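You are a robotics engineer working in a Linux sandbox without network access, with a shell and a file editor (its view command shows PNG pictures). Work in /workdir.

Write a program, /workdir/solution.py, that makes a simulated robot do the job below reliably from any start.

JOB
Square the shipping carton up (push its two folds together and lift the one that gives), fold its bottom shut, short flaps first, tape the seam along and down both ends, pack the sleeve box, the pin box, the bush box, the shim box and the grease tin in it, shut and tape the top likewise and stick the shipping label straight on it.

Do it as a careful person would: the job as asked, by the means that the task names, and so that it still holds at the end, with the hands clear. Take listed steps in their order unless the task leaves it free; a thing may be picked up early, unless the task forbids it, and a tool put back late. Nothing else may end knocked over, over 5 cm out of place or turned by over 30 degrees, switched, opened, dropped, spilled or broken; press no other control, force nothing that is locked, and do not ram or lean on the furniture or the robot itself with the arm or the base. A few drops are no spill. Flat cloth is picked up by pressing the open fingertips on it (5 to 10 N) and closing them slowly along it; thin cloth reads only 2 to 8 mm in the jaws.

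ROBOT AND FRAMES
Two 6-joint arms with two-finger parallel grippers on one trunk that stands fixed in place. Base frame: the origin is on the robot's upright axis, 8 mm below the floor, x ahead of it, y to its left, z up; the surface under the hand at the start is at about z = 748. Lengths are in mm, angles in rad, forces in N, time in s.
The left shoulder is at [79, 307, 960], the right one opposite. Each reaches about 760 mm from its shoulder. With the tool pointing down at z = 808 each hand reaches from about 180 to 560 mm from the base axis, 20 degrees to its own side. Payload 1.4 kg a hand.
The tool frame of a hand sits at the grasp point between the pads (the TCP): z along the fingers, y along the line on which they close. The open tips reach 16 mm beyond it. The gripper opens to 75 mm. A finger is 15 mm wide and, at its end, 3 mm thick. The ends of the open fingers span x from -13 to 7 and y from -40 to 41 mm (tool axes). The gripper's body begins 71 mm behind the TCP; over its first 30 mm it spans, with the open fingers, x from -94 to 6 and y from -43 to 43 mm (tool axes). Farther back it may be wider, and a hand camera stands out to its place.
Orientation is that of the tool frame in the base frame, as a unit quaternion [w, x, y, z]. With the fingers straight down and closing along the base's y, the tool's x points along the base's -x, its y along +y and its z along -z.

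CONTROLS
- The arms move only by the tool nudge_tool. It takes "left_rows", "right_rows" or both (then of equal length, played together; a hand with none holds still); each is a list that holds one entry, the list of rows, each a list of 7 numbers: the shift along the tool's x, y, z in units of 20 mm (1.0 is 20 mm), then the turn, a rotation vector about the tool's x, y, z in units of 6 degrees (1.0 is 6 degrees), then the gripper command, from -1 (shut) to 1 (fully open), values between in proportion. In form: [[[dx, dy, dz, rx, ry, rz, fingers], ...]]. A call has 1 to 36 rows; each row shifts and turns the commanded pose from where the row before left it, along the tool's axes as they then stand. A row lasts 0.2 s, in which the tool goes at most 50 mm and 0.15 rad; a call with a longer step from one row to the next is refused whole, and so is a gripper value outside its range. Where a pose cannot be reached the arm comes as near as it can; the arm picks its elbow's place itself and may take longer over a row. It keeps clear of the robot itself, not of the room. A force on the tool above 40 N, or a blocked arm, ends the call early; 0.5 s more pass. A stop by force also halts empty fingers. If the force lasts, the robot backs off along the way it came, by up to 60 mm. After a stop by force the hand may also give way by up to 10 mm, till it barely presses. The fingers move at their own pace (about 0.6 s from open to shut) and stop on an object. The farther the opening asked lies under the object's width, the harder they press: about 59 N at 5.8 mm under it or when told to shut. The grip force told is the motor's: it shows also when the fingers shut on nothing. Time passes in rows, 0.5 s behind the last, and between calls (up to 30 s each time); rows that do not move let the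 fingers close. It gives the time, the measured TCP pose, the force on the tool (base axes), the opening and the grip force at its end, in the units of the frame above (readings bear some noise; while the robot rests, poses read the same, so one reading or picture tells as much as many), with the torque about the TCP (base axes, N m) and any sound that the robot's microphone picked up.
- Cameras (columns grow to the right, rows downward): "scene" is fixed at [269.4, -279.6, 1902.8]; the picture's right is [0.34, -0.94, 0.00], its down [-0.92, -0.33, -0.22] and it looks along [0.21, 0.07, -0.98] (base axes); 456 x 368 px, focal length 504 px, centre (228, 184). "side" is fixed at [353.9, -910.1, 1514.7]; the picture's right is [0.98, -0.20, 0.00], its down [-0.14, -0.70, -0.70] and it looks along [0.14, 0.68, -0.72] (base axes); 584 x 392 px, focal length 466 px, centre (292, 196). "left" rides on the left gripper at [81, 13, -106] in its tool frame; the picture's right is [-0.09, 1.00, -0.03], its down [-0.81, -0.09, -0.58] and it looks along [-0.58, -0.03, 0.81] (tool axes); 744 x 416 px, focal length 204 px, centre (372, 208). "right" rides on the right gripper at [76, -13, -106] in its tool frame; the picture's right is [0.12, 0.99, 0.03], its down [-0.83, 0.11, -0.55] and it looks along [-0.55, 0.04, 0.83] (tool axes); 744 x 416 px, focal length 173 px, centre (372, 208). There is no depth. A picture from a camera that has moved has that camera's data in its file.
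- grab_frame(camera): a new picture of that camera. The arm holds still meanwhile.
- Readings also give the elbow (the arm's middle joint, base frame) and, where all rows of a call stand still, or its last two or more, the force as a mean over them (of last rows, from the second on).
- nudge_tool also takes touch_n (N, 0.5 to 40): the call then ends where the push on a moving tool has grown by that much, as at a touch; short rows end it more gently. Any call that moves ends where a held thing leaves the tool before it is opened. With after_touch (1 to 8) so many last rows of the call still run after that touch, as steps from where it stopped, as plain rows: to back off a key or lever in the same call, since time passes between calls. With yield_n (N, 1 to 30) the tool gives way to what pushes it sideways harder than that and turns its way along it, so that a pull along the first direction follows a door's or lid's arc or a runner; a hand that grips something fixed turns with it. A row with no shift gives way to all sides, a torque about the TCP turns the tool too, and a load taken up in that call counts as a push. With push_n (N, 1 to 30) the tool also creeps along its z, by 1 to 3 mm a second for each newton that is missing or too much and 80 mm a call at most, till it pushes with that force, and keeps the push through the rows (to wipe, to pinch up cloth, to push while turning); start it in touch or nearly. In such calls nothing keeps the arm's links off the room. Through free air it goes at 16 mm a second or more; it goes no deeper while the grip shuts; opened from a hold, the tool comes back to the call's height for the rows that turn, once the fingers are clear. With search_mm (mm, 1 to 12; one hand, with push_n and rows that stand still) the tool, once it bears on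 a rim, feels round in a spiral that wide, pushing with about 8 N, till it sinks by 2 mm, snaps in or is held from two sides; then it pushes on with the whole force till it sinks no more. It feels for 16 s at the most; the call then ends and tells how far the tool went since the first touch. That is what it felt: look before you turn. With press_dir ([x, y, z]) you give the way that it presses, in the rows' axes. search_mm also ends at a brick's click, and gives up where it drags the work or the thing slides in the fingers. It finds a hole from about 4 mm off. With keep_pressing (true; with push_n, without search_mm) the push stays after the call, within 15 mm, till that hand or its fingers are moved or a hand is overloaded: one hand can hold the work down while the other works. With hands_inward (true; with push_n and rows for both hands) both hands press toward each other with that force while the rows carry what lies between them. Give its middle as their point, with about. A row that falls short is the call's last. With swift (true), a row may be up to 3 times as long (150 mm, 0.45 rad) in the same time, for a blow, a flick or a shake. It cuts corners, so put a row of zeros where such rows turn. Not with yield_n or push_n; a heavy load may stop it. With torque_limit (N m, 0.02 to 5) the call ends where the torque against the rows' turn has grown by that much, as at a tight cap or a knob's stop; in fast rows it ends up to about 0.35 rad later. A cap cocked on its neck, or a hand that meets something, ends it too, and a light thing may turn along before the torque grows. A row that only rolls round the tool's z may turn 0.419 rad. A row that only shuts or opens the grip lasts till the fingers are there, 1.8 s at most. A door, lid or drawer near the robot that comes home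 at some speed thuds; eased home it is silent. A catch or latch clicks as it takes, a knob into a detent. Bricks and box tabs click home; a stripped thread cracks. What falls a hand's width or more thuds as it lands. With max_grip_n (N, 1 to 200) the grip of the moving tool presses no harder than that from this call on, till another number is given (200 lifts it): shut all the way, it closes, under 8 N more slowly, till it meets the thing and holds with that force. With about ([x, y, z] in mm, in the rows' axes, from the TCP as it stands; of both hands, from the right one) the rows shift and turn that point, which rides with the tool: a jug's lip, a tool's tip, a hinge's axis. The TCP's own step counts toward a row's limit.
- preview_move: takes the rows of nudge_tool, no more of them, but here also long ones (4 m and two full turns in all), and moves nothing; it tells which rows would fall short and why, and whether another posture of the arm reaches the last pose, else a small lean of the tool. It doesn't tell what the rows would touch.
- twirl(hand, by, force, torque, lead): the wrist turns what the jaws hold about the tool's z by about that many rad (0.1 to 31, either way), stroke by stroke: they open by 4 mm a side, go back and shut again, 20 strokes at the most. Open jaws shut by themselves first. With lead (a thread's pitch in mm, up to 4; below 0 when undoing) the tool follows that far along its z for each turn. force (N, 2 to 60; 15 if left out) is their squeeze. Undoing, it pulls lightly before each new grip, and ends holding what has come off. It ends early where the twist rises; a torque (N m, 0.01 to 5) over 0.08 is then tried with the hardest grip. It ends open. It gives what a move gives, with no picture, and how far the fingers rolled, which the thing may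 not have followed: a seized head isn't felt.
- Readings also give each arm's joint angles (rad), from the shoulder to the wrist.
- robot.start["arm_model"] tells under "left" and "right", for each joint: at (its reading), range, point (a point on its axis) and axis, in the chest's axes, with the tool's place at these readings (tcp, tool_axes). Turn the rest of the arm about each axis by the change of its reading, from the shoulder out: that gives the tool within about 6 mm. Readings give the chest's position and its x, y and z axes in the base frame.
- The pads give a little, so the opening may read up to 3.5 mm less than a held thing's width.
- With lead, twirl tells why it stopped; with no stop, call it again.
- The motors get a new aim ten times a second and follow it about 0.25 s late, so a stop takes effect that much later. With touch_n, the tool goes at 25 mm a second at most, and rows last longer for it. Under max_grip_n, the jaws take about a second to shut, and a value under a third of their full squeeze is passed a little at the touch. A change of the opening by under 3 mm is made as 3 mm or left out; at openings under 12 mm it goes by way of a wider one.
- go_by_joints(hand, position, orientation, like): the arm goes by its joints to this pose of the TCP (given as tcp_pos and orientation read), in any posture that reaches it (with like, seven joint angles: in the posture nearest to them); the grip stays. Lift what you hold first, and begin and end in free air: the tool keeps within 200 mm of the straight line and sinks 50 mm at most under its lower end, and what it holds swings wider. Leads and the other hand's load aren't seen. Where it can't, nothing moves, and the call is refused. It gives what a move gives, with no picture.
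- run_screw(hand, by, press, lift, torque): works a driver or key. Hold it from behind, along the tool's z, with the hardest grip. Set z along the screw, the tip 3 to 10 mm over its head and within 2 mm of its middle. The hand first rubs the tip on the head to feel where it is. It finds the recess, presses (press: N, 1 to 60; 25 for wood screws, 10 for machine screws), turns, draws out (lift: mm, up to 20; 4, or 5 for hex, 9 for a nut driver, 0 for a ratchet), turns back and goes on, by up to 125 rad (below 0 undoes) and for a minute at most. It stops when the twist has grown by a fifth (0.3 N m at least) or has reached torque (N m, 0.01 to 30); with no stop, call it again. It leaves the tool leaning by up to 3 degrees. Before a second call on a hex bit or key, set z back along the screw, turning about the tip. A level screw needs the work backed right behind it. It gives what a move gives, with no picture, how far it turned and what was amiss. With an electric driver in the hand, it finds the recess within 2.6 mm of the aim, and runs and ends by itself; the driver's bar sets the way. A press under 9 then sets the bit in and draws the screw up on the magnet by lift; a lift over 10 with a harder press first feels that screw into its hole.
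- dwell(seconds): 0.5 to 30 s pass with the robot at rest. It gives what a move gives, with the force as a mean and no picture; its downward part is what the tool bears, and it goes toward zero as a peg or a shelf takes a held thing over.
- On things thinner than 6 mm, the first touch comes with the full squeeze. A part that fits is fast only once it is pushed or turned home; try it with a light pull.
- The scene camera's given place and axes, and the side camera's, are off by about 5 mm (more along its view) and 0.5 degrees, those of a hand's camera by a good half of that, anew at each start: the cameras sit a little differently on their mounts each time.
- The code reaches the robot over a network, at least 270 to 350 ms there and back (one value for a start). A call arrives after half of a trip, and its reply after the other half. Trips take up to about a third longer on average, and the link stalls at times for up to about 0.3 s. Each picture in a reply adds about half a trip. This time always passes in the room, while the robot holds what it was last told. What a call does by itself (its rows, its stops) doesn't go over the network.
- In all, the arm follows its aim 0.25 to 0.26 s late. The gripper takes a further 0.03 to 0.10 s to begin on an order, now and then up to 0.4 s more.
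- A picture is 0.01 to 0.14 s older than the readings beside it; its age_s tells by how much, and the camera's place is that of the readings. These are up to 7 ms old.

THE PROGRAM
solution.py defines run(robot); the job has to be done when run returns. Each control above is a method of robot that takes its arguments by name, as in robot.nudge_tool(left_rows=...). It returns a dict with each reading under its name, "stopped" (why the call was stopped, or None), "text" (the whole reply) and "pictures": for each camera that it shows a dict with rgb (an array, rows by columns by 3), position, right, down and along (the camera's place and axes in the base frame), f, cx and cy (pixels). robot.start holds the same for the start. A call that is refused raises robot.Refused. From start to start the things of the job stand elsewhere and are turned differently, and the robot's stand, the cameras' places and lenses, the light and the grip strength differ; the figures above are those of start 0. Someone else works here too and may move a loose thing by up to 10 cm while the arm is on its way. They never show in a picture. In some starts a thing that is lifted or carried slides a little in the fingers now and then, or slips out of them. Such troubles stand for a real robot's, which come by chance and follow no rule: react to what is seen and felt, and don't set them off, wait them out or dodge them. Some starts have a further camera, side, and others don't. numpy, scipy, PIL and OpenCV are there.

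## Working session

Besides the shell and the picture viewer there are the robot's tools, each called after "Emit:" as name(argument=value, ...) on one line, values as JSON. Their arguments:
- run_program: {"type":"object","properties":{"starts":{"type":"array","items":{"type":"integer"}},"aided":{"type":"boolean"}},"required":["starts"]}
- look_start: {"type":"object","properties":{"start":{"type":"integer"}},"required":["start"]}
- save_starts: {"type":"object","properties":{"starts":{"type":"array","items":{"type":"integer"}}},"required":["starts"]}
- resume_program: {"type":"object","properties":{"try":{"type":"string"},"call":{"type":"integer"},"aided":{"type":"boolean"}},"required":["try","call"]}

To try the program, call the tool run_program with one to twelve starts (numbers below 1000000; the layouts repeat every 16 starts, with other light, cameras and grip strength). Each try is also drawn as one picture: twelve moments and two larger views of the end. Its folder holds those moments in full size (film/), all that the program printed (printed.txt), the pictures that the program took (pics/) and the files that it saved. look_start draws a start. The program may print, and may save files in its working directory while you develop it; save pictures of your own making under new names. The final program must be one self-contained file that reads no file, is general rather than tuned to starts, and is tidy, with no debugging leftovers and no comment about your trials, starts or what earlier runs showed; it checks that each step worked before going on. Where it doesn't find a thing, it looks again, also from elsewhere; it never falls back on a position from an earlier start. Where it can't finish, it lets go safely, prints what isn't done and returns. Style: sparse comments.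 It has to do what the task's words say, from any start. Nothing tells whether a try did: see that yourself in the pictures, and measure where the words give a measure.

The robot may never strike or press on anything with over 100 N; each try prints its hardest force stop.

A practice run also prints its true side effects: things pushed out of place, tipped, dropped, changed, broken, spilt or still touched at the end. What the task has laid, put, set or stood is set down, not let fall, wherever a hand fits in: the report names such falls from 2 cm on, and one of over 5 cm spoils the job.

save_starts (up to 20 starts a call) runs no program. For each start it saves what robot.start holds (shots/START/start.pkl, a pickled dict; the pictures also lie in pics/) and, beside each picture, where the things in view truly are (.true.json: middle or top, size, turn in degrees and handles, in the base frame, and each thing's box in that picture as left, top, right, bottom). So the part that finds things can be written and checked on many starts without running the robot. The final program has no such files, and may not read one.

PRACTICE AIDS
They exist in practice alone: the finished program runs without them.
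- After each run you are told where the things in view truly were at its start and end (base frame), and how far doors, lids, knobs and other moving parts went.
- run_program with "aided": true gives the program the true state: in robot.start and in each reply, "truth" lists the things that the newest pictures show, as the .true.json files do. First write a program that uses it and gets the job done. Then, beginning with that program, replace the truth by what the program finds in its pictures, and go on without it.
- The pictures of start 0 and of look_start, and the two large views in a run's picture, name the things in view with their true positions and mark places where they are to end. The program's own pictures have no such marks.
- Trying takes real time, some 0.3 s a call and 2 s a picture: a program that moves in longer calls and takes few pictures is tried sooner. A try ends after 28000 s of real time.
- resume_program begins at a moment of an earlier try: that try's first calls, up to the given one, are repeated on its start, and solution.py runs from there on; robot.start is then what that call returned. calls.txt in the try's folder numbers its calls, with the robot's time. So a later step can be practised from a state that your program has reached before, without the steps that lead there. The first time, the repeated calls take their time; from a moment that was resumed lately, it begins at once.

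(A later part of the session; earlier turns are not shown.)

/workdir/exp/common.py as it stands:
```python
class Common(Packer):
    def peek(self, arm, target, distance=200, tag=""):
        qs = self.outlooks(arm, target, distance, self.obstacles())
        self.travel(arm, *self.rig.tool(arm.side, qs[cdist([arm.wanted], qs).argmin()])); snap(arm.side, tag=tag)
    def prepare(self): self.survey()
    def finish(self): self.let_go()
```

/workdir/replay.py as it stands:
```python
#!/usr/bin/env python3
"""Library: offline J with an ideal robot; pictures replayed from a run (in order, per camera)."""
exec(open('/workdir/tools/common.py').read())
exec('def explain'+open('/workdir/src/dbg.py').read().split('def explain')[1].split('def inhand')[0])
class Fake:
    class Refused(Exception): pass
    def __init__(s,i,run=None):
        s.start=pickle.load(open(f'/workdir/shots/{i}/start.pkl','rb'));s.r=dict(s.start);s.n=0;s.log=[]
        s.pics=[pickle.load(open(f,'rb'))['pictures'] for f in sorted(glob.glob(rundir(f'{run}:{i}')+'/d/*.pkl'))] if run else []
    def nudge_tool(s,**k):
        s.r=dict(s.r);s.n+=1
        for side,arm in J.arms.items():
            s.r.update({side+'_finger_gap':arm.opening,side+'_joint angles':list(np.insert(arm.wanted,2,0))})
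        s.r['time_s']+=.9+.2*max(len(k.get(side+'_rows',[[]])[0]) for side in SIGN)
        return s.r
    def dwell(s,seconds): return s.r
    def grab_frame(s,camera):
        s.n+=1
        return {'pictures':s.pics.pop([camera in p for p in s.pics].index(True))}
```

```bash
cd /workdir && cat dry.py | head -120; grep -n "def explain" -A32 src/dbg.py exp/common.py | head -60
```

```text
#!/usr/bin/env python3
"""dry.py L[/M]... : ideal rehearsal of the whole job on layout L (things) with table pose of layout M; -v verbose"""
exec(open('/workdir/tools/db.py').read())
import traceback
V='-v' in sys.argv
fit=lambda views,shape,guess,*a,**k:(np.array(guess,float),.8)
ang=inhand=lambda *a:''
snap=lambda *a,**k:0;evidence=lambda *a:np.ones(1)
Thing.seek=Carton.seek=lambda *a:.6
class FakeView:
    def __init__(s,rig): s.rig=rig
class P(Packer):
    def prepare(s): pass
    def finish(s): s.let_go()
    def pin_down(s,*a): return super().pin_down(*a[:2],False)
    heard=property(lambda s:11*['rip']+['snap'],lambda s,v:0)
    def view(s,c): return FakeView(s.rig)
    def take(s,arm,thing,hold):
        arm.floor=thing.width;super().take(arm,thing,hold)
    def put(s,arm,*a):
        super().put(arm,*a);arm.floor=0
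exec(open('/workdir/tools/stubs.py').read())
def read(s,reply,old=Arm.read):
    old(s,reply);s.gap=max(s.gap,getattr(s,'floor',0))
Arm.read=read
def check(arm,*a,step=Arm.step):
    o=step(arm,*a);m=margin(arm.wanted)
    if m<0 and step_name not in flagged: flagged.add(step_name);out.append(f'REACH:{step_name}:{arm.side[0]}:'+traceback.extract_stack()[-5].name+np.array2string(arm.wanted,precision=2))
    return o
Arm.step=check
def note(*a):
    if len(a)==4 and isinstance(a[2],float) and isinstance(a[3],str) and ' ' in a[0]:
        if V: print(*a,flush=True)
        w=a[0].split()
        if w[0]=='move' and w[2]!='carton': out.append(w[2][:2].upper()+('' if a[2]>.5 else '%d'%(10*a[2])))
        elif w[0]!='take' or a[2]<.5: out.append(w[0][:3]+('' if a[2]>.7 else '%d'%(10*a[2])))
    elif a and isinstance(a[0],str) and a[0] in('site','cannot'): out.append(f'{a[0]}{a[1]}{a[2]}')
    elif a and isinstance(a[0],str) and a[0]=='travel again': out.append('AGAIN')
if os.environ.get('X'): exec(open(os.environ['X']).read())
import cProfile,pstats;PR=cProfile.Profile()
if '-p' in sys.argv: PR.enable()
for L in [a for a in sys.argv[1:] if a[0]!='-']:
    J=scene(int(L.split(':')[1])%16 if ':' in L else int(L.split('/')[0]),P);out=[];flagged=set();t0=time.time()
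    if '/' in L:
        p,R,_=DB[int(L.split('/')[1])]['things']['table'];p=vec(*p[:2],J.bench.p[2]);D=R@J.bench.R.T;o=J.bench.p
        for t in J.standing: t.p,t.R=p+D@(t.p-o),D@t.R
    names=open('/workdir/exp/all.py').read().split('"')[-2].split();opt=dict(a[2:].split('=',1) for a in sys.argv if a[:2]=='--');key='/tmp/dry/'+L.replace('/','_')+'_'
    os.makedirs('/tmp/dry',exist_ok=True);J.robot.start={};J.robot.r.pop('pictures');J.last=J.robot.r
    if ':' in L:
        r,st,mk=L.split(':');bot=J.robot;vars(J).update(vars(state(f'{r}:{st}',mk)[2]));J.robot=bot;J.last=bot.r
        for a in J.arms.values(): a.floor=a.load.width if a.load else 0
        names=names[names.index(opt.pop('from')):] if 'from' in opt else names[names.index(mk)+1:]
        if 'do' in opt: exec(opt['do'])
    if 'from' in opt: J=pickle.load(open(key+opt['from'],'rb'));names=names[names.index(opt['from']):]
    if 'to' in opt: names=names[:names.index(opt['to'])+1]
    try:
        for step_name in names:
            pickle.dump(J,open(key+step_name,'wb'));getattr(J,step_name.rstrip('2'))()
    except Failure as e: out.append(f'FAIL {step_name}: {e}')
    except Exception as e: out.append(f'CRASH {step_name}: {e!r} line {traceback.extract_tb(e.__traceback__)[-1][1:3]}')
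    tile([plot(J,L,.4)],1,key+'end.png',gamma=1)
    print(L,*out,f"{J.robot.n}c {J.robot.r['time_s']:.0f}s cpu{time.time()-t0:.0f}",flush=True)
if '-p' in sys.argv: pstats.Stats(PR).sort_stats('cumtime').print_stats('<string>',24)
src/dbg.py:90:def explain(steps, value):
src/dbg.py-91-    if value >= 0.6: return ""
src/dbg.py-92-    J.clutter = J.fixtures()
src/dbg.py-93-    out = []
src/dbg.py-94-    for k, step in enumerate(steps):
src/dbg.py-95-        if not isinstance(step, tuple): out.append((step, f"{k} value")); continue
src/dbg.py-96-        room, poses = Room(step[0], J.clutter), step[1]
src/dbg.py-97-        whole = []; cmd = []
src/dbg.py-98-        for side, arm in J.arms.items():
src/dbg.py-99-            if side in poses:
src/dbg.py-100-                p, R, opening = poses[side][:3]
src/dbg.py-101-                q = J.rig.posture(side, p, R, exact=False)
src/dbg.py-102-                own = np.vstack([hand_balls(opening), arm.carried]); ft = np.linalg.norm(np.cross(own[:, :3] - arm.edge[0], arm.edge[1]), axis=1)
src/dbg.py-103-                h, links = placed(own, p, R), arm_balls(side, q)
src/dbg.py-104-                d = np.where(ft > 14, room.distances(h) / np.clip(0.12 * ft, 1, 15), 9)
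src/dbg.py-105-                t = f"{k}{side[0]} "
src/dbg.py-106-                if len(poses[side]) > 3 and J.right.load: q2 = q + arm.strain(q, R, poses[side][3]); cmd.append(np.vstack([placed(own, *forward(side, q2)), arm_balls(side, q2) + LINK_ROOM]))
src/dbg.py-107-                if len(poses[side]) > 3: out.append((margin(q + arm.strain(q, R, poses[side][3])) / .15, t + "strain"))
src/dbg.py-108-                out += [(margin(q) / .3, t + "J%d" % (1 + np.minimum(q - LIMITS[:, 0] - (0, 0, .455, 0, 0, 0), LIMITS[:, 1] - q).argmin())), (d.min(), t + f"ball{own[d.argmin(), :3].round().astype(int).tolist()}@{h[d.argmin(), :3].round().astype(int).tolist()}"), (room.distance(J.rig.forearm(side, q)) / 20, t + "link"), (self_distance(h, links) / 20, t + "stand")]
src/dbg.py-109-                whole.append(np.vstack([h, links + LINK_ROOM]))
src/dbg.py-110-        if len(whole) > 1: out.append((ball_distance(*whole) / 20, f"{k} arms"))
src/dbg.py-111-        if len(cmd) > 1: out.append(((ball_distance(*cmd) - 8) / 20, f"{k} cmd"))
src/dbg.py-112-    return " | ".join(f"{v:.2f} {t}" for v, t in sorted(out)[:3])
src/dbg.py-113-def inhand(arm):
src/dbg.py-114-    t = S.fresh.get({"tape gun": "red tape gun"}.get(arm.load.name, arm.load.name))
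src/dbg.py-115-    if not t: return "?"
src/dbg.py-116-    R = arm.R @ arm.hold[1].T; p = arm.p - R @ arm.hold[0]
src/dbg.py-117-    return f"{(vec(*t['centre']) - p) @ R} tilt {t.get('tilt')}"
```

```bash
cd /workdir && ls runs/096_start45 | head; ls runs/096_start45/film | head -20; ./lg 096 46 | cut -c1-220 | sed -n 1,70p
```

```text
calls.txt
d
film
film.png
log.txt
mark_fail.pkl
mark_lay_out.pkl
mark_prepare.pkl
pics
printed.txt
00_0s.png
01_14s.png
02_34s.png
03_45s.png
04_72s.png
05_85s.png
06_103s.png
07_140s.png
08_166s.png
09_193s.png
10_232s.png
11_251s.png
#### 096_start46
  table [ 668.5 -199.8    0.6] 0.44 0.66 1.000
  leaflet [ 754.8 -279.4  -81.4] 0.62 0.94 1.000
flat [ 554.7 -133.4 -138.5] 0.92 736.3
stayed 0.92 [-0.7 -1.   0.2]
  table [ 669.3 -204.4    0.1] 0.28 0.60 1.000
  leaflet [ 755.1 -283.9  -82.1] 0.63 0.96 1.000
  label [691.5  67.2 -79.9] 0.35 0.76 1.000
  guesses [[0.44, 0.0], [0.44, 0.0], [0.41, 0.0], [0.49, 0.52], [0.5, 0.52], [0.43, 0.05]]
  tape gun [ 525.1 -564.1   57.4] 0.50 0.52 1.000
  shim box [377.5 175.4 177.1] 0.64 0.86 1.053
  grease tin [554.7  62.   -2. ] 0.65 0.93 0.980
  sleeve box [390.7  38.2  12.3] 0.51 0.77 1.061
  pin box [519.7 218.9  42.8] 0.55 0.81 1.056
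  bush box [382.2 -59.2 119.1] 0.63 0.83 1.069
== prepare call 52 t 104 
move the bush box [ 16.2   8.1   0.    0.3 312.5  57.2] 0.74 
  hover 0.73 [1.1 1.2 0. ]
  down [-1.6 -0.1 -1.7]
  took -0.4 [ -4.3   4.9 -10.1] [ 0.8  6.8 11.9] tilt 2
  seat [ 2.  -0.6  0.1] 0.8
  put [-3.2 -0.9 -0.1]
== lay_out call 69 t 156 
move the grease tin [ 25.3 -57.    0.   60.2 194.3  41.1] 0.85 
  hover 0.0 [0. 0. 0.]
MISSED the grease tin has moved
  grease tin [617.4  75.4   0.3] 0.51 0.88 0.984
move the grease tin [ 34.1  -9.8   0.    4.5 116.8  43.9] 0.91 
  hover 0.89 [-1.6  0.2  0. ]
  down [-2.9  1.  -4.7]
  took 1.0 [-1.9  1.6 -5.7] [-3.3 -5.4 13.7] tilt 0
  seat [5.3 2.3 0.2] 0.77
  put [ 0.4 -2.   1.1]
square the carton [ 13.3  35.1  -9.6 -29.3  46.5  -5.   -1.3] 0.91 
  pin 9.097016005024216 [ 0.4 -1.7  6.5] w=2.0 in [521, -104, 809, -139]
pin0 [-0.3  3.6 -2.4]
  pin 4.412004181865655 [ 1.5 -1.2  0.6] w=2.0 in [527, -111, 809, -141]
step 2.4
STOP 110 stopped in row 9 (right hand): the force on the tool passed its limit at 40 N (the readings are from after the
scoop1 [-1.1  1.4 -2.3] w=3.4 in [528, -112, 809, -141]
watch [ 503.5 -189.8  742.7] [ 4.9 -6.7] -1.6 2.0 [-0.  0. -0. -0.] [0.94, 0.91, 0.91, 0.91, 0.1, 0.04] w=2.0 in [528, -112, 809, -141]
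square the carton [ 14.2  35.3  -8.8 -29.1  46.5  -5.   -1.1] 0.91 
  pin 9.182999750153044 [-1.2 -2.4  6. ] w=2.0 in [528, -112, 809, -141]
pin0 [-1.6  3.2 -0.7]
  pin 4.734254276316506 [-0.4  2.   1.2] w=2.0 in [531, -115, 809, -142]
step 3.6
STOP 137 stopped in row 8 (right hand): the force on the tool passed its limit at 40 N (the readings are from after the
scoop1 [ 8.1  2.1 -2.2] w=2.0 in [532, -116, 809, -142]
watch [ 505.6 -193.8  742.6] [ 2.2 -4. ] -1.2 2.0 [-0.  0. -0. -0.] [0.92, 0.89, 0.89, 0.89, 0.32, 0.23] w=2.0 in [532, -116, 809, -142]
square the carton [ 14.7  35.4  -8.4 -29.   46.5  -5.   -1. ] 0.93 
  pin 9.885180094455563 [-1.4 -2.2  6.1] w=2.0 in [532, -116, 809, -142]
pin0 [-1.8  3.4 -1.5]
  pin 4.075628976765188 [-0.   0.8  0.4] w=2.0 in [535, -121, 809, -143]
step 3.4
STOP 165 stopped in row 8 (right hand): the force on the tool passed its limit at 40 N (the readings are from after the
scoop1 [10.3  0.9 -2.4] w=2.0 in [536, -122, 809, -143]
   8 4.2 [ 0.5 -0.2 -1.8] w=2.0 in [538, -121, 809, -143]
watch [ 510.2 -200.7  742.8] [ 4.5 -6.9] -2.4 2.2 [-0.  0. -0. -0.] [0.95, 0.92, 0.92, 0.92, 0.45, 0.29] w=2.0 in [540, -125, 809, -144]
square the carton [ 16.5  35.8  -6.9 -28.6  46.5  -5.   -0.6] 0.91 
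  pin 9.885618523829294 [-3.  -2.6  5.6] w=2.0 in [540, -125, 809, -144]
pin0 [-2.5  3.2 -2.6]
  pin 3.7487653499990756 [-0.4  2.4 -1.2] w=2.0 in [542, -128, 809, -145]
step 2.2
STOP 190 stopped in row 7 (right hand): the force on the tool passed its limit at 40 N (the readings are from after the
scoop1 [ 9.7  1.3 -2.6] w=2.0 in [543, -129, 809, -145]
watch [ 513.4 -204.8  742.9] [ 3.2 -4.1] -1.0 2.2 [-0.  0. -0. -0.] [0.94, 0.91, 0.91, 0.91, 0.28, 0.05] w=2.0 in [544, -129, 809, -145]
square the carton [ 16.9  35.9  -6.5 -28.5  46.5  -5.   -0.5] 0.91 
  pin 9.755788672037738 [-2.6 -2.1  5.2] w=2.0 in [544, -129, 809, -145]
pin0 [-1.7  3.4 -3.3]
  pin 4.849098862030701 [-0.2  1.4 -0.5] w=2.0 in [547, -133, 809, -146]
```

```bash
cd /workdir && grep -n "^#\? *110\|call 110\|^110" runs/096_start46/text.txt | head; awk '/(^|[^0-9])110([^0-9]|$)/{c++} END{print c}' runs/096_start46/text.txt; head -c 600 runs/096_start46/text.txt; echo; grep -n "passed its limit" runs/096_start46/text.txt | head -3; cat tools/jl.py; tools/jl.py 096:46 107 114 r
```

```text
77:110 time_s: 236.7 | right joints allow a turn about the tool's z of: [1.222, -3.142] | stops so far: 1, the hardest at 40 N | stopped in row 9 (right hand): the force on the tool passed its limit at 40 N (the readings are from after the stop); the commanded pose is now the measured one LAG [[6, 101, 45, 156, -15, 33], [32, 39, -24, -32, 11, -3]]
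5
1 time_s: 3.3 | left joints allow a turn about the tool's z of: [2.443, -1.745] | right joints allow a turn about the tool's z of: [2.443, -1.745] LAG [[1, -2, 7, 6, 4, -3], [3, -20, -7, 7, -12, 3]]
4 time_s: 6.4 | left joints allow a turn about the tool's z of: [2.269, -2.094] | right joints allow a turn about the tool's z of: [2.094, -2.094] LAG [[3, 11, -14, 10, -7, 1], [3, 16, -25, 10, 6, 9]]
7 time_s: 9.6 | left joints allow a turn about the tool's z of: [1.92, -2.269] | right joints allow a turn about the tool's z of: [1.745, -2.443] LAG [[3, -12, 11, -6, -10, 2], [0, -8, -1, -1, 13, 6]]
77:110 time_s: 236.7 | right joints allow a turn about the tool's z of: [1.222, -3.142] | stops so far: 1, the hardest at 40 N | stopped in row 9 (right hand): the force on the tool passed its limit at 40 N (the readings are from after the stop); the commanded pose is now the measured one LAG [[6, 101, 45, 156, -15, 33], [32, 39, -24, -32, 11, -3]]
102:137 time_s: 291.9 | right joints allow a turn about the tool's z of: [1.222, -3.142] | stops so far: 2, the hardest at 40 N | stopped in row 8 (right hand): the force on the tool passed its limit at 40 N (the readings are from after the stop); the commanded pose is now the measured one LAG [[12, 114, 34, 151, -5, 35], [67, 44, -43, -32, 33, 25]]
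128:165 time_s: 348.3 | right joints allow a turn about the tool's z of: [1.222, -3.142] | stops so far: 3, the hardest at 40 N | stopped in row 8 (right hand): the force on the tool passed its limit at 40 N (the readings are from after the stop); the commanded pose is now the measured one LAG [[9, 109, 42, 149, -11, 35], [73, 47, -46, -44, 38, 29]]
#!/usr/bin/env python3
"""jl.py RUN:START FROM TO side : wanted - joints and command - joints (mrad)"""
exec(open('/workdir/tools/common.py').read())
import ast
d=rundir(sys.argv[1]);s={'l':'left','r':'right'}[sys.argv[4]];f=open(d+'/trace.pkl','rb')
L={int(l.split()[0]):ast.literal_eval(l.split(' LAG ')[1]) for l in open(d+'/text.txt')}
while True:
    try: n,arms,tr=pickle.load(f)
    except EOFError: break
    if int(sys.argv[2])<=n<=int(sys.argv[3]): print(n,np.round(1000*(arms[s][1]-arms[s][0])).astype(int).tolist(),L[n][s=='right'],arms[s][0].round(2).tolist() if n==int(sys.argv[2]) else '')
107 [-5, 1, -2, -15, -7, -12] [-10, -11, -14, -7, -14, -3] [-0.54, -0.14, 1.88, 1.22, 1.55, -0.04]
108 [4, 0, -5, 3, 8, -9] [9, 13, 4, -7, -6, 0] 
109 [4, -3, -2, 6, 9, -9] [2, 10, 4, -23, -5, -8] 
110 [27, 25, -17, -22, -3, -12] [32, 39, -24, -32, 11, -3] 
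111 [27, 25, -17, -22, -3, -12] [32, 39, -24, -32, 11, -3] 
112 [0, 0, 0, 0, 0, 0] [0, 0, 0, 0, 0, 0] 
113 [0, 0, 0, 0, 0, 0] [0, 0, 0, 0, 0, 0] 
114 [-2, -7, 0, 7, -1, 13] [-7, -21, -7, 28, -26, -23] 
```

View /workdir/runs/096_start46/film.png

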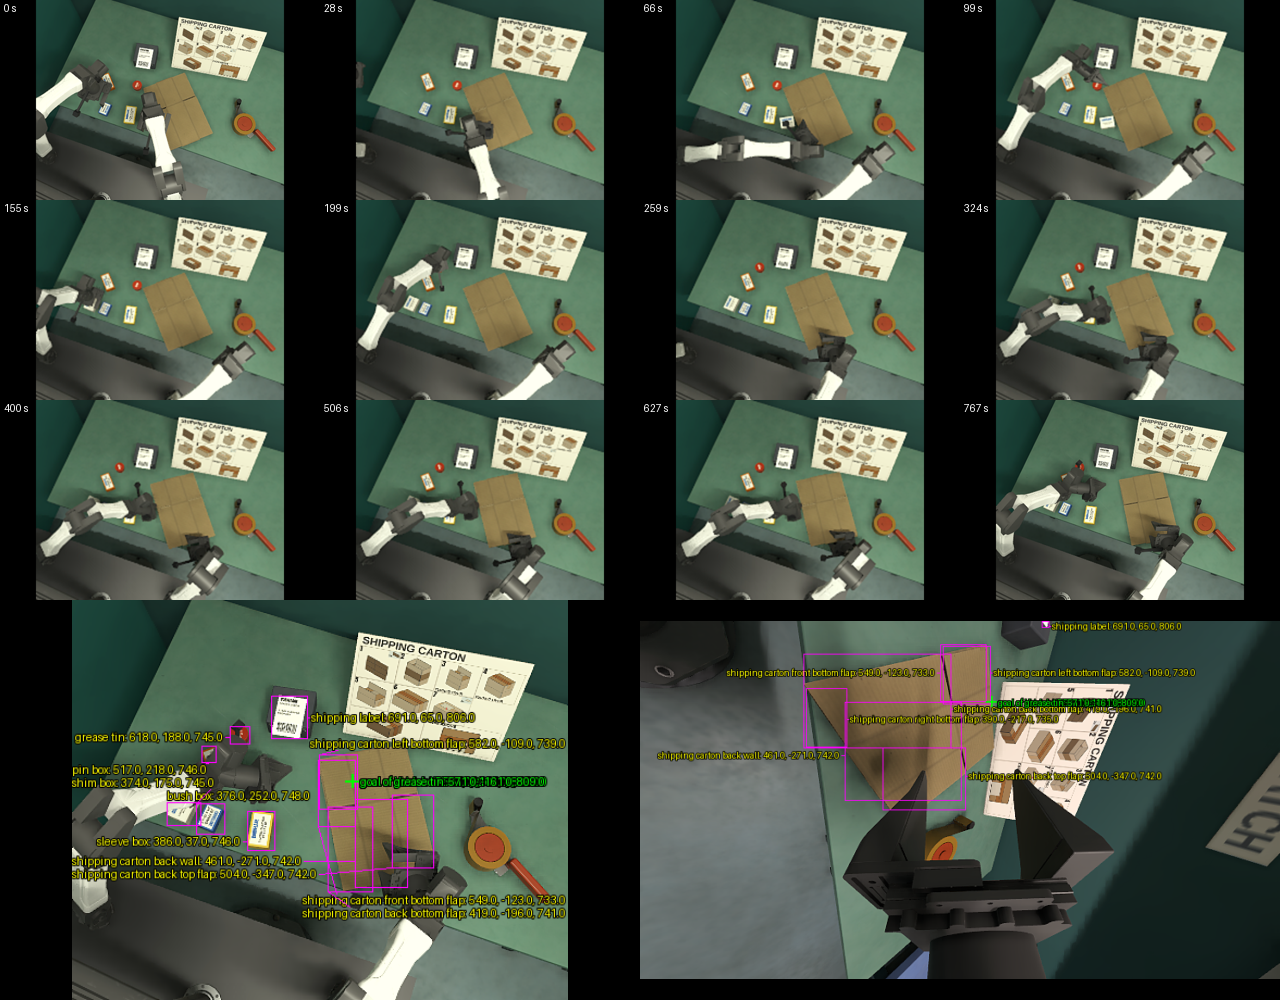

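```bash
cd /workdir && cat tools/tr.py; tools/tr.py 096:46 108 110 table "back wall" -l; tools/tr.py 096:46 135 137 "back wall" -l; sed -n 1,60p tools/db.py
```

```text
#!/usr/bin/env python3
"""tr.py RUN:START FROM TO [names...] : per call tool lag, push, gap and truths"""
exec(open('/workdir/tools/common.py').read())
r,st=sys.argv[1].split(':');d=f'/workdir/runs/{int(r):03d}_start{st}'
J=state(sys.argv[1],sorted(glob.glob(d+'/mark_*'),key=os.path.getmtime)[-1].split('mark_')[1][:-4])[2]
f=open(d+'/trace.pkl','rb');I=lambda v:str(np.round(v).astype(int).tolist()).replace(' ','')
while True:
    try: n,arms,tr=pickle.load(f)
    except EOFError: break
    if not int(sys.argv[2])<=n<=int(sys.argv[3]): continue
    o=[]
    for s,(q,w,push,gap) in arms.items():
        if '-'+s[0] in sys.argv: continue
        p=J.rig.tool(s,q)[0];o.append(f"{s[0]}{I(p)} lag{I(p-J.rig.tool(s,w)[0])}"+(f" F{I(push)}" if push.any() else '')+f" g{gap:.1f}")
    for nm in sys.argv[4:]:
        t=[v for k,v in tr.items() if k.endswith(nm)]
        if t: t=t[0];o.append(f"{nm}:{I(t.get('centre',t.get('top')))} {t.get('now',t.get('yaw')):.0f}/{t.get('tilt','')}")
    print(n,*o)
108 r[345,-282,807] lag[-1,1,1] g74.5 back wall:[437,-239,742] 178/
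109 r[346,-282,777] lag[0,0,1] g74.5 back wall:[437,-239,742] 178/
110 r[360,-272,774] lag[-5,-6,3] g74.5 back wall:[439,-239,745] 177/
135 r[350,-285,777] lag[1,0,0] g74.5 back wall:[439,-241,742] 178/
136 r[348,-285,777] lag[0,0,0] g74.5 back wall:[440,-241,742] 178/
137 r[356,-281,774] lag[-12,-12,3] g74.5 back wall:[440,-242,742] 178/
exec(open('/workdir/replay.py').read())
DB=pickle.load(open('/workdir/v/db.pkl','rb'))
def scene(L,cls=None):
    global J
    J=(cls or Packer)(Fake(L));d=DB[L%16];J.rig.state[-1]=d['table']
    J.carton=Carton(*copy.deepcopy(d['carton']));J.standing=[J.carton]
    for t in [J.bench,J.leaflet,J.label,J.gun]+J.items:
        t.p,t.R,t.scale=copy.deepcopy(d['things'][t.name]);J.standing.append(t)
    for a in J.arms.values():
        s=SIGN[a.side];a.wanted=a.command=a.joints=J.rig.posture(a.side,vec(270,-430*s,1000),turn(-0.45*s*EZ)@turn(2.9*EY));a.opening=0;a.idle=True
    return J
def plot(J,title='',sc=.3,extra=()):
    im=np.full((int(1000*sc),int(1500*sc),3),255,np.uint8)
    f=lambda P:np.c_[(600-P[:,1])*sc,(1050-P[:,0])*sc].astype(np.int32)
    col={'table':(200,230,200),'leaflet':(180,180,180),'label':(60,60,60),'tape gun':(255,0,0),'shim box':(0,0,255),'grease tin':(200,0,60),'sleeve box':(230,200,0),'pin box':(255,130,0),'bush box':(130,130,200)}
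    for t in sorted(J.standing,key=lambda t:t is not J.bench):
        for b in t.bodies(): cv2.fillConvexPoly(im,cv2.convexHull(f(b)),col.get(getattr(t,'name',0),(150,100,40)))
    for P,c in extra:
        for p in f(np.atleast_2d(P)): cv2.circle(im,tuple(p),2,c,-1)
    for y in (300,-300): cv2.circle(im,tuple(f(np.array([[60,y]]))[0]),5,(0,0,0),-1)
    cv2.putText(im,str(title),(5,20),0,.6,(0,0,0),1)
    return im
```

```bash
cd /workdir && cat tools/common.py; ls runs/096_start46/d | sed -n 20,60p | tr '\n' ' '; ./lg 096 46 | cut -c1-160 | sed -n 70,140p | grep -v "pin\|step"
```

```text
exec(open('/workdir/src/base.py').read());exec(open('/workdir/src/motion.py').read());exec(open('/workdir/src/vision.py').read());exec(open('/workdir/src/plan.py').read())
import glob,pickle,sys,json,time,os
np.set_printoptions(precision=1,suppress=True,linewidth=200)
exec('T=3.7\n'+'def frame_of'+open('/workdir/tools/fit0.py').read().split('def frame_of')[1].split('if __name__')[0])
note=print
class Bot: pass
def start(i):
    b=Bot();b.last=pickle.load(open(f'/workdir/shots/{i}/start.pkl','rb'));b.joints=lambda s:np.delete(vec(*b.last[s+'_joint angles']),2)
    b.truth=list({t['name']:t for f in glob.glob(f'/workdir/shots/{i}/pics/*.true.json') for t in json.load(open(f))['things']}.values())
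    return b
def overlay(views,bodies,out='/workdir/v/m.png',cols=2,sc=1):
    ims=[]
    for v in views:
        o=cv2.resize(np.clip(v.rgb[:,:,::-1],0,255).astype(np.uint8),None,fx=sc,fy=sc)
        m=outline(v,bodies)
        for x in v.project(between(np.vstack(bodies),m)): cv2.circle(o,tuple(np.round((x+.5)*sc-.5).astype(int)),1,(255,0,0),-1)
        ims.append(o)
    h=max(i.shape[0] for i in ims);w=max(i.shape[1] for i in ims)
    ims=[np.pad(i,((0,h-i.shape[0]),(0,w-i.shape[1]),(0,0))) for i in ims]
    while len(ims)%cols: ims.append(np.zeros_like(ims[0]))
    cv2.imwrite(out,np.vstack([np.hstack(ims[i:i+cols]) for i in range(0,len(ims),cols)]))
import re
for _f in ('things','sight','handle','job'):
    if os.path.exists(f'/workdir/src/{_f}.py'): exec(open(f'/workdir/src/{_f}.py').read())
def rundir(run):
    run=str(run)
    return sorted(glob.glob('/workdir/runs/*'),key=lambda s:int(os.path.basename(s).split('_')[0]))[-1] if run=='last' else glob.glob('/workdir/runs/%03d_*%s'%(int(run.split(':')[0]),'start'+run.split(':')[1] if ':' in run else ''))[0]
def load(run,pat='.'):
    out=[]
    for f in sorted(glob.glob(rundir(run)+'/d/*.pkl')):
        if not re.search(pat,os.path.basename(f)): continue
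        r=pickle.load(open(f,'rb'));rig=object.__new__(Rig);vars(rig).update(r['rig']);rig.tints=dict(getattr(rig,'tints',dict.fromkeys(Rig.PART,(0.01-0.06j,0.2-0.34j,-0.24-0.23j))))
        v=View(rig,*next(iter(r['pictures'].items())));v.truth={t['name']:t for t in r['truth']};v.rig=rig;v.file=os.path.basename(f)[:-4];out.append(v)
    return out
def tile(ims,cols,out='/workdir/v/m.png',gamma=0.7):
    ims=[(255*(np.clip(i[:,:,::-1],0,255)/255)**gamma).astype(np.uint8) for i in ims]
    h=max(i.shape[0] for i in ims);w=max(i.shape[1] for i in ims)
    ims=[np.pad(i,((0,h-i.shape[0]),(0,w-i.shape[1]),(0,0))) for i in ims]
    while len(ims)%cols: ims.append(np.zeros_like(ims[0]))
    cv2.imwrite(out,np.vstack([np.hstack(ims[i:i+cols]) for i in range(0,len(ims),cols)]))
def ortho(v,o,R,x0,x1,y0,y1,sc,grid=20):
    X,Y=np.meshgrid(np.arange(x0,x1,1/sc),np.arange(y1,y0,-1/sc))
    im=v.sample(v.project(o+X[...,None]*R[:,0]+Y[...,None]*R[:,1])).astype(np.uint8)
    for x in range(-400,400,grid):
        for y in range(-400,400,grid): cv2.circle(im,(int((x-x0)*sc),int((y1-y)*sc)),2 if x%100==0 and y%100==0 else 1,(255,255,255) if x%100==0 or y==0 else (0,0,255),-1)
    return im
def unpack(o, memo):
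    if isinstance(o, dict) and "__cls__" in o:
        if id(o) not in memo:
            memo[id(o)] = x = object.__new__(globals().get(o["__cls__"],Bot))
            vars(x).update({k: unpack(v, memo) for k, v in o.items() if k != "__cls__"})
        return memo[id(o)]
    if isinstance(o, dict): return {k: unpack(v, memo) for k, v in o.items()}
    if isinstance(o, (list, tuple)): return type(o)(unpack(v, memo) for v in o)
    return o
def state(run,mark):
    n,truth,d=pickle.load(open(f'{rundir(run)}/mark_{mark}.pkl','rb'));return n,truth,unpack(d,{})

def paint(v):
    im=np.zeros(v.rgb.shape)
    for bit,c in ((ROOM,(0,70,70)),(DARK,(60,0,60)),(TABLE,(0,150,0)),(BROWN,(130,80,30)),(PALE,(255,255,255)),(YELLOW,(255,255,0)),(ORANGE,(255,130,0)),(RED,(255,0,0)),(BLUE,(0,0,255))): im[v.colours&bit>0]=c
    im[v.colours&(ORANGE|RED)==ORANGE|RED]=(255,0,255);im[v.colours&(ORANGE|YELLOW)==ORANGE|YELLOW]=(0,255,255)
    return im
def true_flat(T):
    t = T["shipping carton inside"];u = turn(t["yaw"] * DEG * EZ) @ EX
    return vec(*t["top"]) + 42 * np.cross(EZ, u) - 78.7 * EZ, t["yaw"]
def gauge(J,T):
    """errors of J's things against the truth, after a rigid fit"""
    names={'label':'shipping label','tape gun':'red tape gun'}
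    P=[(t,T[names.get(t.name,t.name)]) for t in J.standing if t is not J.carton and names.get(t.name,t.name) in T]
    a=np.array([complex(*(t.p+97*t.R[:,1]*(t.name=='leaflet'))[:2]) for t,_ in P]+[complex(*J.carton.origin()[:2])]);b=np.array([complex(*u['centre'][:2]) for _,u in P]+[complex(*true_flat(T)[0][:2])])
    w=np.abs(a-b)<40;r=((a-a[w].mean()).conj()*(b-b[w].mean()))[w].sum();r/=abs(r)
    e=(a-a[w].mean())*r+b[w].mean()-b
    return ' '.join(f"{t.name[:3]} {abs(x):.0f}/{0 if 'tin' in t.name else wrap(turn_of(t.R)[2]/DEG+np.angle(r,deg=True)-u['yaw'],360 if 'gun' in t.name else 180):.0f}"+(f"/{t.size[0]-u['size'][0]:.1f}" if hasattr(t,'size') else '') for (t,u),x in zip(P,e))+f' car {abs(e[-1]):.0f}'
0039_left.pkl 0041_left.pkl 0043_left.pkl 0045_left.pkl 0047_left.pkl 0049_left.pkl 0051_left.pkl 0054_left.pkl 0061_left.pkl 0071_left.pkl 0075_right.pkl 0077_left.pkl 0080_left.pkl 0092_left.pkl 0118_right.pkl 0120_left.pkl 0145_right.pkl 0147_left.pkl 0174_right.pkl 0176_left.pkl 0198_right.pkl 0200_left.pkl 0224_right.pkl 0226_left.pkl 0250_right.pkl 0252_left.pkl 0282_right.pkl 0284_left.pkl 0313_right.pkl 0315_left.pkl 0341_right.pkl 0343_left.pkl 0373_right.pkl 0375_left.pkl STOP 216 stopped in row 9 (right hand): the force on the tool passed its limit at 44 N (the readings are from after the
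scoop1 [ 6.   1.3 -2.5] w=2.0 in [548, -135, 809, -146]
watch [ 515.9 -209.4  743. ] [ 2.5 -4.6] -1.2 2.3 [-0.  0. -0. -0.] [0.95, 0.92, 0.92, 0.92, 0.38, 0.26] w=2.0 in [548, -135, 809, -146]
square the carton [ 17.4  36.   -6.2 -28.4  46.5  -5.   -0.4] 0.92 
STOP 242 stopped in row 9 (right hand): the force on the tool passed its limit at 44 N (the readings are from after the
scoop1 [ 4.2  2.  -2. ] w=2.0 in [553, -141, 809, -148]
watch [ 518.9 -215.3  743.1] [ 3.  -5.8] -1.6 2.3 [-0.  0. -0. -0.] [0.96, 0.93, 0.93, 0.94, 0.29, 0.04] w=2.0 in [553, -142, 809, -148]
square the carton [ 30.   36.2  -4.3 -28.2  46.5  11.7  15.2] 0.95 
scoop1 [ 1.  3. -1.] w=2.6 in [558, -146, 810, -149]
   8 -0.2 [ 5.1  0.9 -4.8] w=2.0 in [559, -147, 809, -148]
   18 -0.2 [ 1.7 -0.1 -2.5] w=2.0 in [559, -147, 809, -148]
   31 -0.2 [ 1.6 -0.8 -2. ] w=2.0 in [559, -147, 809, -148]
   49 -0.2 [ 1.3 -0.8 -2.5] w=2.0 in [559, -147, 809, -148]
   72 -0.2 [ 1.3  1.4 -0.9] w=2.0 in [559, -147, 809, -148]
   80 -0.2 [ 1.3  0.8 -1.5] w=2.0 in [559, -147, 809, -148]
watch [ 523.2 -221.2  742.6] [-11.9 -16.3] -0.3 2.0 [-0.  0. -0. -0.] [0.56, 0.53, 0.97, 0.96, 0.21, 0.14] w=2.0 in [560, -147, 809, -148] tilt 0
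square the carton [ 30.   36.2  -3.9 -28.1  46.5  11.8  15.3] 0.95 
scoop1 [ 0.7  2.6 -1.3] w=2.0 in [563, -150, 810, -149] tilt 0
   8 0.1 [ 4.6  0.2 -3.6] w=2.0 in [564, -151, 809, -149] tilt 0
   18 0.1 [ 1.9  0.2 -1.3] w=2.0 in [564, -151, 809, -149] tilt 0
   31 0.1 [ 0.   0.1 -1.4] w=2.0 in [564, -151, 809, -149] tilt 0
   49 0.1 [ 1.1 -0.3 -2.6] w=2.0 in [564, -151, 809, -149] tilt 0
   72 0.1 [ 0.4  1.4 -0.3] w=2.0 in [564, -151, 809, -149] tilt 0
   80 0.1 [ 0.5  0.3 -1.6] w=2.0 in [564, -151, 809, -149] tilt 0
watch [ 526.8 -225.1  742.6] [-12.7 -14.1] -0.4 2.0 [-0.  0. -0. -0.] [0.54, 0.51, 0.92, 0.92, 0.18, 0.12] w=2.0 in [564, -151, 809, -149] tilt 0
square the carton [ 30.   36.2  -3.5 -28.   46.5  12.   15.4] 0.93 
STOP 333 stopped in row 9 (right hand): the force on the tool passed its limit at 40 N (the readings are from after the
scoop1 [ 6.3  3.8 -1.1] w=2.0 in [567, -156, 809, -150] tilt 0
watch [ 530.6 -228.1  743. ] [ 3.8 -3. ] -1.1 2.2 [-0.  0. -0. -0.] [0.96, 0.94, 0.94, 0.94, 0.33, 0.21] w=2.0 in [567, -156, 809, -150]
square the carton [ 30.   36.1  -0.6 -28.   48.9  20.   20. ] 0.91 
scoop1 [ 2.8  1.6 -1.2] w=2.3 in [570, -160, 810, -151]
   8 -0.5 [ 8.  -0.5 -9. ] w=2.3 in [571, -161, 809, -150]
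   18 -0.5 [ 1.6  1.1 -4.6] w=2.3 in [571, -161, 809, -150]
   31 -0.2 [ 1.6 -0.  -3.4] w=2.3 in [571, -161, 809, -150]
   49 -0.2 [ 1.2 -1.4 -2.6] w=2.0 in [571, -161, 809, -150]
   72 -0.1 [ 0.3 -0.1 -0.8] w=2.0 in [571, -161, 809, -150]
   80 -0.1 [ 0.4  1.4 -0.5] w=2.0 in [571, -161, 809, -150]
watch [ 532.7 -233.3  742.7] [-14.4 -15. ] -0.7 2.0 [-0.  0. -0. -0.] [0.54, 0.51, 0.96, 0.96, 0.29, 0.16] w=2.0 in [571, -161, 809, -151] tilt 0
FAIL square ['square:1555', 'attempts:1524'] Failure('the carton does not stay square')
== fail call 375 t 767 
```

```bash
cd /workdir && cat src/sight.py; sed -n 1,140p src/vision.py
```

```text
MIDDLE = vec(520, -170, 0)


class Observer(Planner):
    def __init__(self, robot):
        super().__init__(robot)
        self.bench, self.leaflet, self.label, self.gun, self.items = Bench(), Leaflet(), Label(), Gun(), goods()
        self.standing, self.carton = [], None

    def obstacles(self, *without):
        without += self.left.load, self.right.load
        return [body for thing in self.standing if thing not in without for body in thing.bodies()]

    def loose(self):
        return [thing for thing in (self.gun, *self.items)
                if thing in self.standing and thing not in (self.left.load, self.right.load)]

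    def view(self, camera):
        """A new picture. Things in whose place it shows bare table have gone astray."""
        view = View(self.rig, camera, self.robot.grab_frame(camera=camera)["pictures"][camera])
        for thing in self.loose():
            thing.astray |= evidence([view], thing.top(), thing.colour, TABLE).mean() < -0.55
        return view

    def look_for_strays(self):
        for thing in self.loose():
            if thing.astray:
                note("ASTRAY", thing.name)
                self.locate(thing)

    def outlooks(self, arm, target, distance, blocks, slant=0.5, count=60):
        """Free postures from which the arm's camera looks down at the target, past the fingers."""
        seat, axes = self.rig.mount[arm.side]
        clearance, chance, found = self.judge(arm, blocks), np.random.default_rng(0), []
        for _ in range(150 * count):
            sight = unit(vec(*chance.normal(0, slant, 2), -1))
            R = frame(sight, chance.normal(size=3)) @ turn(vec(-0.33, 0, 0) + chance.normal(0, 0.06, 3)) @ axes.T
            q = self.rig.posture(arm.side, target - distance * chance.uniform(0.85, 1.2) * sight - R @ seat, R, exact=False)
            if margin(q) > 0.12 and clearance(q) > 30:
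                found.append(q)
                if len(found) == count:
                    break
        return found

    def view_from(self, arm, q, blocks=None):
        self.travel(arm, *self.rig.tool(arm.side, q), blocks=blocks)
        arm.idle = True
        return self.view(arm.side)

    def look_at(self, target, distance):
        views = {}
        for arm in (self.right, self.left, self.right):
            choices = not arm.load and arm not in views and self.outlooks(arm, target, distance, self.obstacles(), count=15)
            if choices:
                views[arm] = self.view_from(arm, choices[cdist([arm.wanted], choices).argmin()])
        return list(views.values()) or self.sweep()

    def sweep(self):
        """Pictures of the whole table from high up."""
        if self.standing:
            self.withdraw(self.left, self.right)
        views = []
        for turned, tilt in ((-1, 20), (0, 8), (1, 20)):
            headings = {"left": 33 * turned - 16, "right": 40 * turned - 3}
            self.swing(**{side: (vec(60, -300 * SIGN[side], 1000 + 2 * tilt) + 290 * level(heading),
                                 hand(level(0.6 * heading), tilt), 0) for side, heading in headings.items()})
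            views += [self.view(side) for side in SIGN]
        self.left.idle = self.right.idle = True
        return views

    def calibrate(self):
        """Looks at the flat carton from many postures, and learns from its outline where the hands truly are."""
        rig, views = self.rig, self.sweep()
        for side in SIGN:
            rig.learn_tints([view for view in views if view.name == side])
        grid = level_grid(MIDDLE + rig.table * EZ, 600, 10)
        _, *flat = match(evidence(views, grid, *CARTON_RIM), grid, flat_carton((0, 0, 0)), np.arange(-175, 0, 5) * DEG)
        prior, reaches = (rig.state, rig.weight), (30, 30, 25, 20, 12, 8, 5, 3, 2.5, 2.5)
        flat, seen = fit(views, flat_carton, flat, (30, 30, 0.1), CARTON_RIM, reaches, True)
        if seen < 0.4:
            raise Failure("the flat carton is not to be seen")
        self.find(self.bench, views, reach=1100)
        self.find(self.leaflet, views)
        blocks = [*(self.bench.bodies() + 90 * EZ), *(self.leaflet.bodies() - 30 * EX)]
        for arm in (self.right, self.left):
            choices = np.array(self.outlooks(arm, flat_carton(flat).mean((0, 1)) + rig.table * EZ, 330, blocks, 0.6, 150))
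            picked = [choices[0]]
            while len(picked) < 10:
                picked.append(choices[cdist(choices, picked, w=(9, 2, 1, 1, 1, 0.4)).min(1).argmax()])
            while picked:
                views.append(self.view_from(arm, picked.pop(cdist([arm.wanted], picked).argmin()), blocks))
            self.withdraw(arm)
        rig.state, rig.weight = prior
        flat, seen = fit(views, flat_carton, flat, (30, 30, 0.1), CARTON_RIM, reaches, True)
        note("flat", flat / (1, 1, DEG), round(seen, 2), round(rig.table, 1))
        R = turn(flat[2] * EZ)
        self.carton = Carton(vec(*flat[:2], rig.table) + R @ vec(75, 0, 6.3), R)
        return views

    def survey(self):
        prior = self.rig.state, self.rig.weight
        for _ in range(3):
            self.rig.state, self.rig.weight = prior
            views = self.calibrate()
            latest = copy.copy(self.carton)
            stayed = latest.track(views[-2:])
            note("stayed", round(stayed, 2), latest.p - self.carton.p)
            if stayed > 0.5 and np.linalg.norm(latest.p - self.carton.p) < 5:
                break
        self.standing.append(self.carton)
        self.find(self.bench, views, reach=1100)
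        for thing in (self.leaflet, self.label, self.gun, *self.items):
            if not self.find(thing, views):
                self.locate(thing)

    def find(self, thing, views, centre=MIDDLE, reach=700):
        def allowed(grid):
            if thing is self.bench:
                return True
            balls = np.c_[grid.reshape(-1, 3)[:, :2], np.full((grid.size // 3, 2), (self.rig.table + 13, 12))]
            return (Room(self.obstacles(thing)).distances(balls).reshape(grid.shape[:2]) > 0) & (self.bench.inland(grid) > 0)

        guesses = []
        for yaws in np.array_split(thing.yaws, thing.guesses):
            guess = copy.copy(thing)
            guess.scale = 1.0
            guesses.append((guess.seek(views, centre, reach, allowed, yaws), guess.track(views, 0.04 * (thing in self.items)), guess))
        if len(guesses) > 4: note("  guesses", np.round([g[:2] for g in guesses], 2).tolist())
        score, seen, best = max(guesses, key=lambda guess: sum(guess[:2]))
        vars(thing).update(vars(best), astray=False)
        note(" ", thing.name, vec(*thing.p[:2], turn_of(thing.R)[2] / DEG), f"{score:.2f} {seen:.2f} {thing.scale:.3f}")
        found = score > 0.15 and seen > 0.2 or thing is self.bench
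        if found and thing not in self.standing:
            self.standing.append(thing)
        return found

    def locate(self, thing):
        """Looks for a thing round its last place, and then over the whole table."""
        last = thing.p
        for distance, reach in ((260, 140), (380, 300)):
            if self.find(thing, self.look_at(last, distance), last, reach):
                return
        if not self.find(thing, self.sweep()):
            raise Failure(f"the {thing.name} is not to be found")

    def watch(self, *others, **doubts):
        """Finds the carton in the state that it should have, or in one of the others."""
        for distance in (330, 420):
            views = self.look_at(self.carton.p, distance)
            guesses = [copy.copy(carton) for carton in (self.carton, self.carton, *others)]
            for guess in guesses[1:]:
                guess.seek(views)
            seen = [guess.track(views, **doubts) + 0.03 * (guess is guesses[0]) for guess in guesses]
            best = guesses[np.argmax(seen)]
            note("watch", best.p, (best.p - self.carton.p)[:2], round(turn_of(best.R @ self.carton.R.T)[2] / DEG, 1), round(best.opening / DEG, 1), (best.flaps[best.upper] / DEG).round(), np.round(seen, 2).tolist(), ang("w"))
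            if max(seen) > 0.45:
                return vars(self.carton).update(vars(best))
        raise Failure("the carton is not to be made out")
SLACK = [0.3] * 3 + [0.001] * 3, [0.8] * 3 + [0.004] * 3
CORNERS = np.array([[i, j, k] for i in (0, 1) for j in (0, 1) for k in (0, 1)], float)
BROWN, TABLE, ROOM, PALE, DARK, YELLOW, ORANGE, RED, BLUE = (1 << k for k in range(9))


def block(origin, a, b, c):
    return origin + CORNERS @ np.array([a, b, c])


def camera_pose(picture):
    U, _, V = np.linalg.svd(np.array([picture["right"], picture["down"], picture["along"]]).T)
    return vec(*picture["position"]), U @ V


def cluster(values, centre, radii=(0.18, 0.12, 0.08, 0.06)):
    for radius in radii:
        near = values[np.abs(values - centre) < radius]
        if len(near) > 100:
            centre = complex(np.median(near.real), np.median(near.imag))
    return centre


class Rig:
    """Estimates of the joints' offsets, the seats and tints of the cameras, and the table's height."""

    PART = {"left": slice(0, 17), "right": slice(17, 34), "scene": slice(34, 40)}

    def __init__(self, start):
        self.mount, self.tints = {}, dict.fromkeys(self.PART, (0.01 - 0.06j, 0.2 - 0.34j, -0.24 - 0.23j))
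        for side in SIGN:
            p, R = forward(side, np.delete(start[side + "_joint angles"], 2))
            eye, axes = camera_pose(start["pictures"][side])
            self.mount[side] = R.T @ (eye - p), R.T @ axes
        arm = [0.02, 0.03, 0.04, 0.06, 0.03, 0.035, 3, 3, 4, 0.005, 0.005, 0.005, 4, 3, 3, 0.005, 0.006]
        trunk = np.zeros((5, 41))
        trunk[:, 12:17] = trunk[:, 29:34] = np.diag([12, 5, 5, 0.01, 0.025])
        self.state = np.r_[np.zeros(40), 740.0]
        self.weight = np.linalg.inv(np.diag(vec(*arm, *arm, 5, 5, 10, 0.009, 0.009, 0.009, 8) ** 2) + trunk.T @ trunk)

    @property
    def table(self):
        return self.state[-1]

    def tool(self, side, q, state=None, weight=None):
        """Where the tool truly is at these joint readings."""
        x = (self.state if state is None else state)[self.PART[side]]
        p, R = forward(side, q + x[:6] + GEAR_GIVE * (gravity(side, q) if weight is None else weight))
        lean, foot = turn([x[15], x[16], 0]), vec(60, 0, 900)
        return foot + x[12:15] + lean @ (p - foot), lean @ R

    def forearm(self, side, q):
        x = self.state[self.PART[side]]
        lean, foot = turn([x[15], x[16], 0]), vec(60, 0, 900)
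        return placed(arm_balls(side, q + x[:6])[7:-1], foot + x[12:15] - lean @ foot, lean)

    def posture(self, side, p, R, exact=True):
        """The joint readings at which the tool truly has this pose."""
        x = self.state[self.PART[side]]
        lean, foot = turn([x[15], x[16], 0]), vec(60, 0, 900)
        q = inverse(side, foot + lean.T @ (p - foot - x[12:15]), lean.T @ R) - x[:6]
        return q - GEAR_GIVE * gravity(side, q) if exact else q

    def learn_tints(self, views):
        tint, light = np.array([v.tint for v in views]), np.array([v.light for v in views])
        white, card, table = self.tints[views[0].name]
        self.tints[views[0].name] = (cluster(tint[light > np.percentile(light, 96)], white),
                                     cluster(tint[(light > 40) & (tint.real > 0.08)], card),
                                     cluster(tint[(light > 50) & (tint.real < -0.1) & (tint.imag < -0.08)], table))

    def eye(self, view, state):
        x = state[self.PART[view.name]]
        if view.name == "scene":
            return view.given[0] + x[:3], turn(x[3:]) @ view.given[1]
        p, R = self.tool(view.name, view.joints, state, view.weight)
        seat, axes = self.mount[view.name]
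        return p + R @ (seat + x[6:9]), R @ turn(x[9:12]) @ axes


class View:
    def __init__(self, rig, name, picture):
        self.rig, self.name = rig, name
        self.given = camera_pose(picture)
        self.f, self.centre = picture["f"], vec(picture["cx"] - 0.5, picture["cy"] - 0.5)
        self.rgb = cv2.GaussianBlur(np.asarray(picture["rgb"], np.float32), (0, 0), 0.7)
        red, green, blue = np.moveaxis(np.log(self.rgb + 6), 2, 0)
        self.tint, self.light = red - green + 1j * (blue - green), self.rgb.mean(2)
        if name in SIGN:
            seat, axes = rig.mount[name]
            R = self.given[1] @ axes.T
            self.joints = inverse(name, self.given[0] - R @ seat, R)
            self.weight = gravity(name, self.joints)
        self.p, self.R = rig.eye(self, rig.state)

    def colours(self):
        """The colours that each pixel may have, as bits."""
        white, card, table = self.rig.tints[self.name]
        step, tint = abs(card - white), self.tint - white
        hue, strength, lit = np.angle(tint, deg=True), np.abs(tint) / step, self.light > 22
        green = (np.abs(self.tint - table) < 0.36 * step) & lit
        usual = np.median(self.light[green] if green.mean() > 0.02 else self.light)
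        shaded = np.minimum(np.abs(tint - 1.15 * (card - white) - 0.7 * (table - white)), np.abs(tint - 1.55 * (card - white)))
        brown = (np.abs(self.tint - card) < 0.5 * step) | (shaded < 0.4 * step) & (self.light < 0.8 * usual)
        tests = [brown & lit, green, (tint.real < -0.33 * step) & lit | green,
                 (strength < 0.42) & (self.light > usual), (strength < 0.8) & (self.light < 0.75 * usual) & ~green,
                 (np.abs(hue + 84) < 19) & (strength > 1.55), (np.abs(hue + 44) < 25) & (strength > 1.7),
                 (np.abs(hue - 4) < 27) & (strength > 1.2), (np.abs(hue - 135) < 27) & (strength > 1)]
        return sum(test.astype(np.uint16) << k for k, test in enumerate(tests))

    def colours_at(self, pixels):
        index = np.clip(np.rint(pixels), 0, np.array(self.light.shape[::-1]) - 1).astype(int)
        return self.colours[index[..., 1], index[..., 0]] * self.shows(pixels, 0)

    def project(self, points):
        d = (points - self.p) @ self.R
        return d[..., :2] / np.maximum(d[..., 2:], 5) * self.f + self.centre

    def ray(self, pixels):
        d = (pixels - self.centre) / self.f
        return d @ self.R.T[:2] + self.R[:, 2]

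    def on_level(self, pixels, z):
        d = self.ray(pixels)
        return self.p + d * (z - self.p[2]) / np.minimum(d[..., 2:], -1e-3)

    def shows(self, pixels, border=2):
        return ((pixels >= border) & (pixels < np.array(self.rgb.shape[1::-1]) - 1 - border)).all(-1)

    def sample(self, pixels):
        pixels = pixels.astype(np.float32)
        return cv2.remap(self.rgb, pixels[..., 0], pixels[..., 1], cv2.INTER_LINEAR, borderMode=cv2.BORDER_CONSTANT)


def level_grid(centre, reach, cell):
    steps = np.arange(-(reach // cell), reach // cell + 1) * cell
    return centre + steps[None, :, None] * EX + steps[:, None, None] * EY


def evidence(views, points, inside, outside, doubt=1):
    """From 1 where the views show these points in one kind of colour, to -1 for the other."""
```

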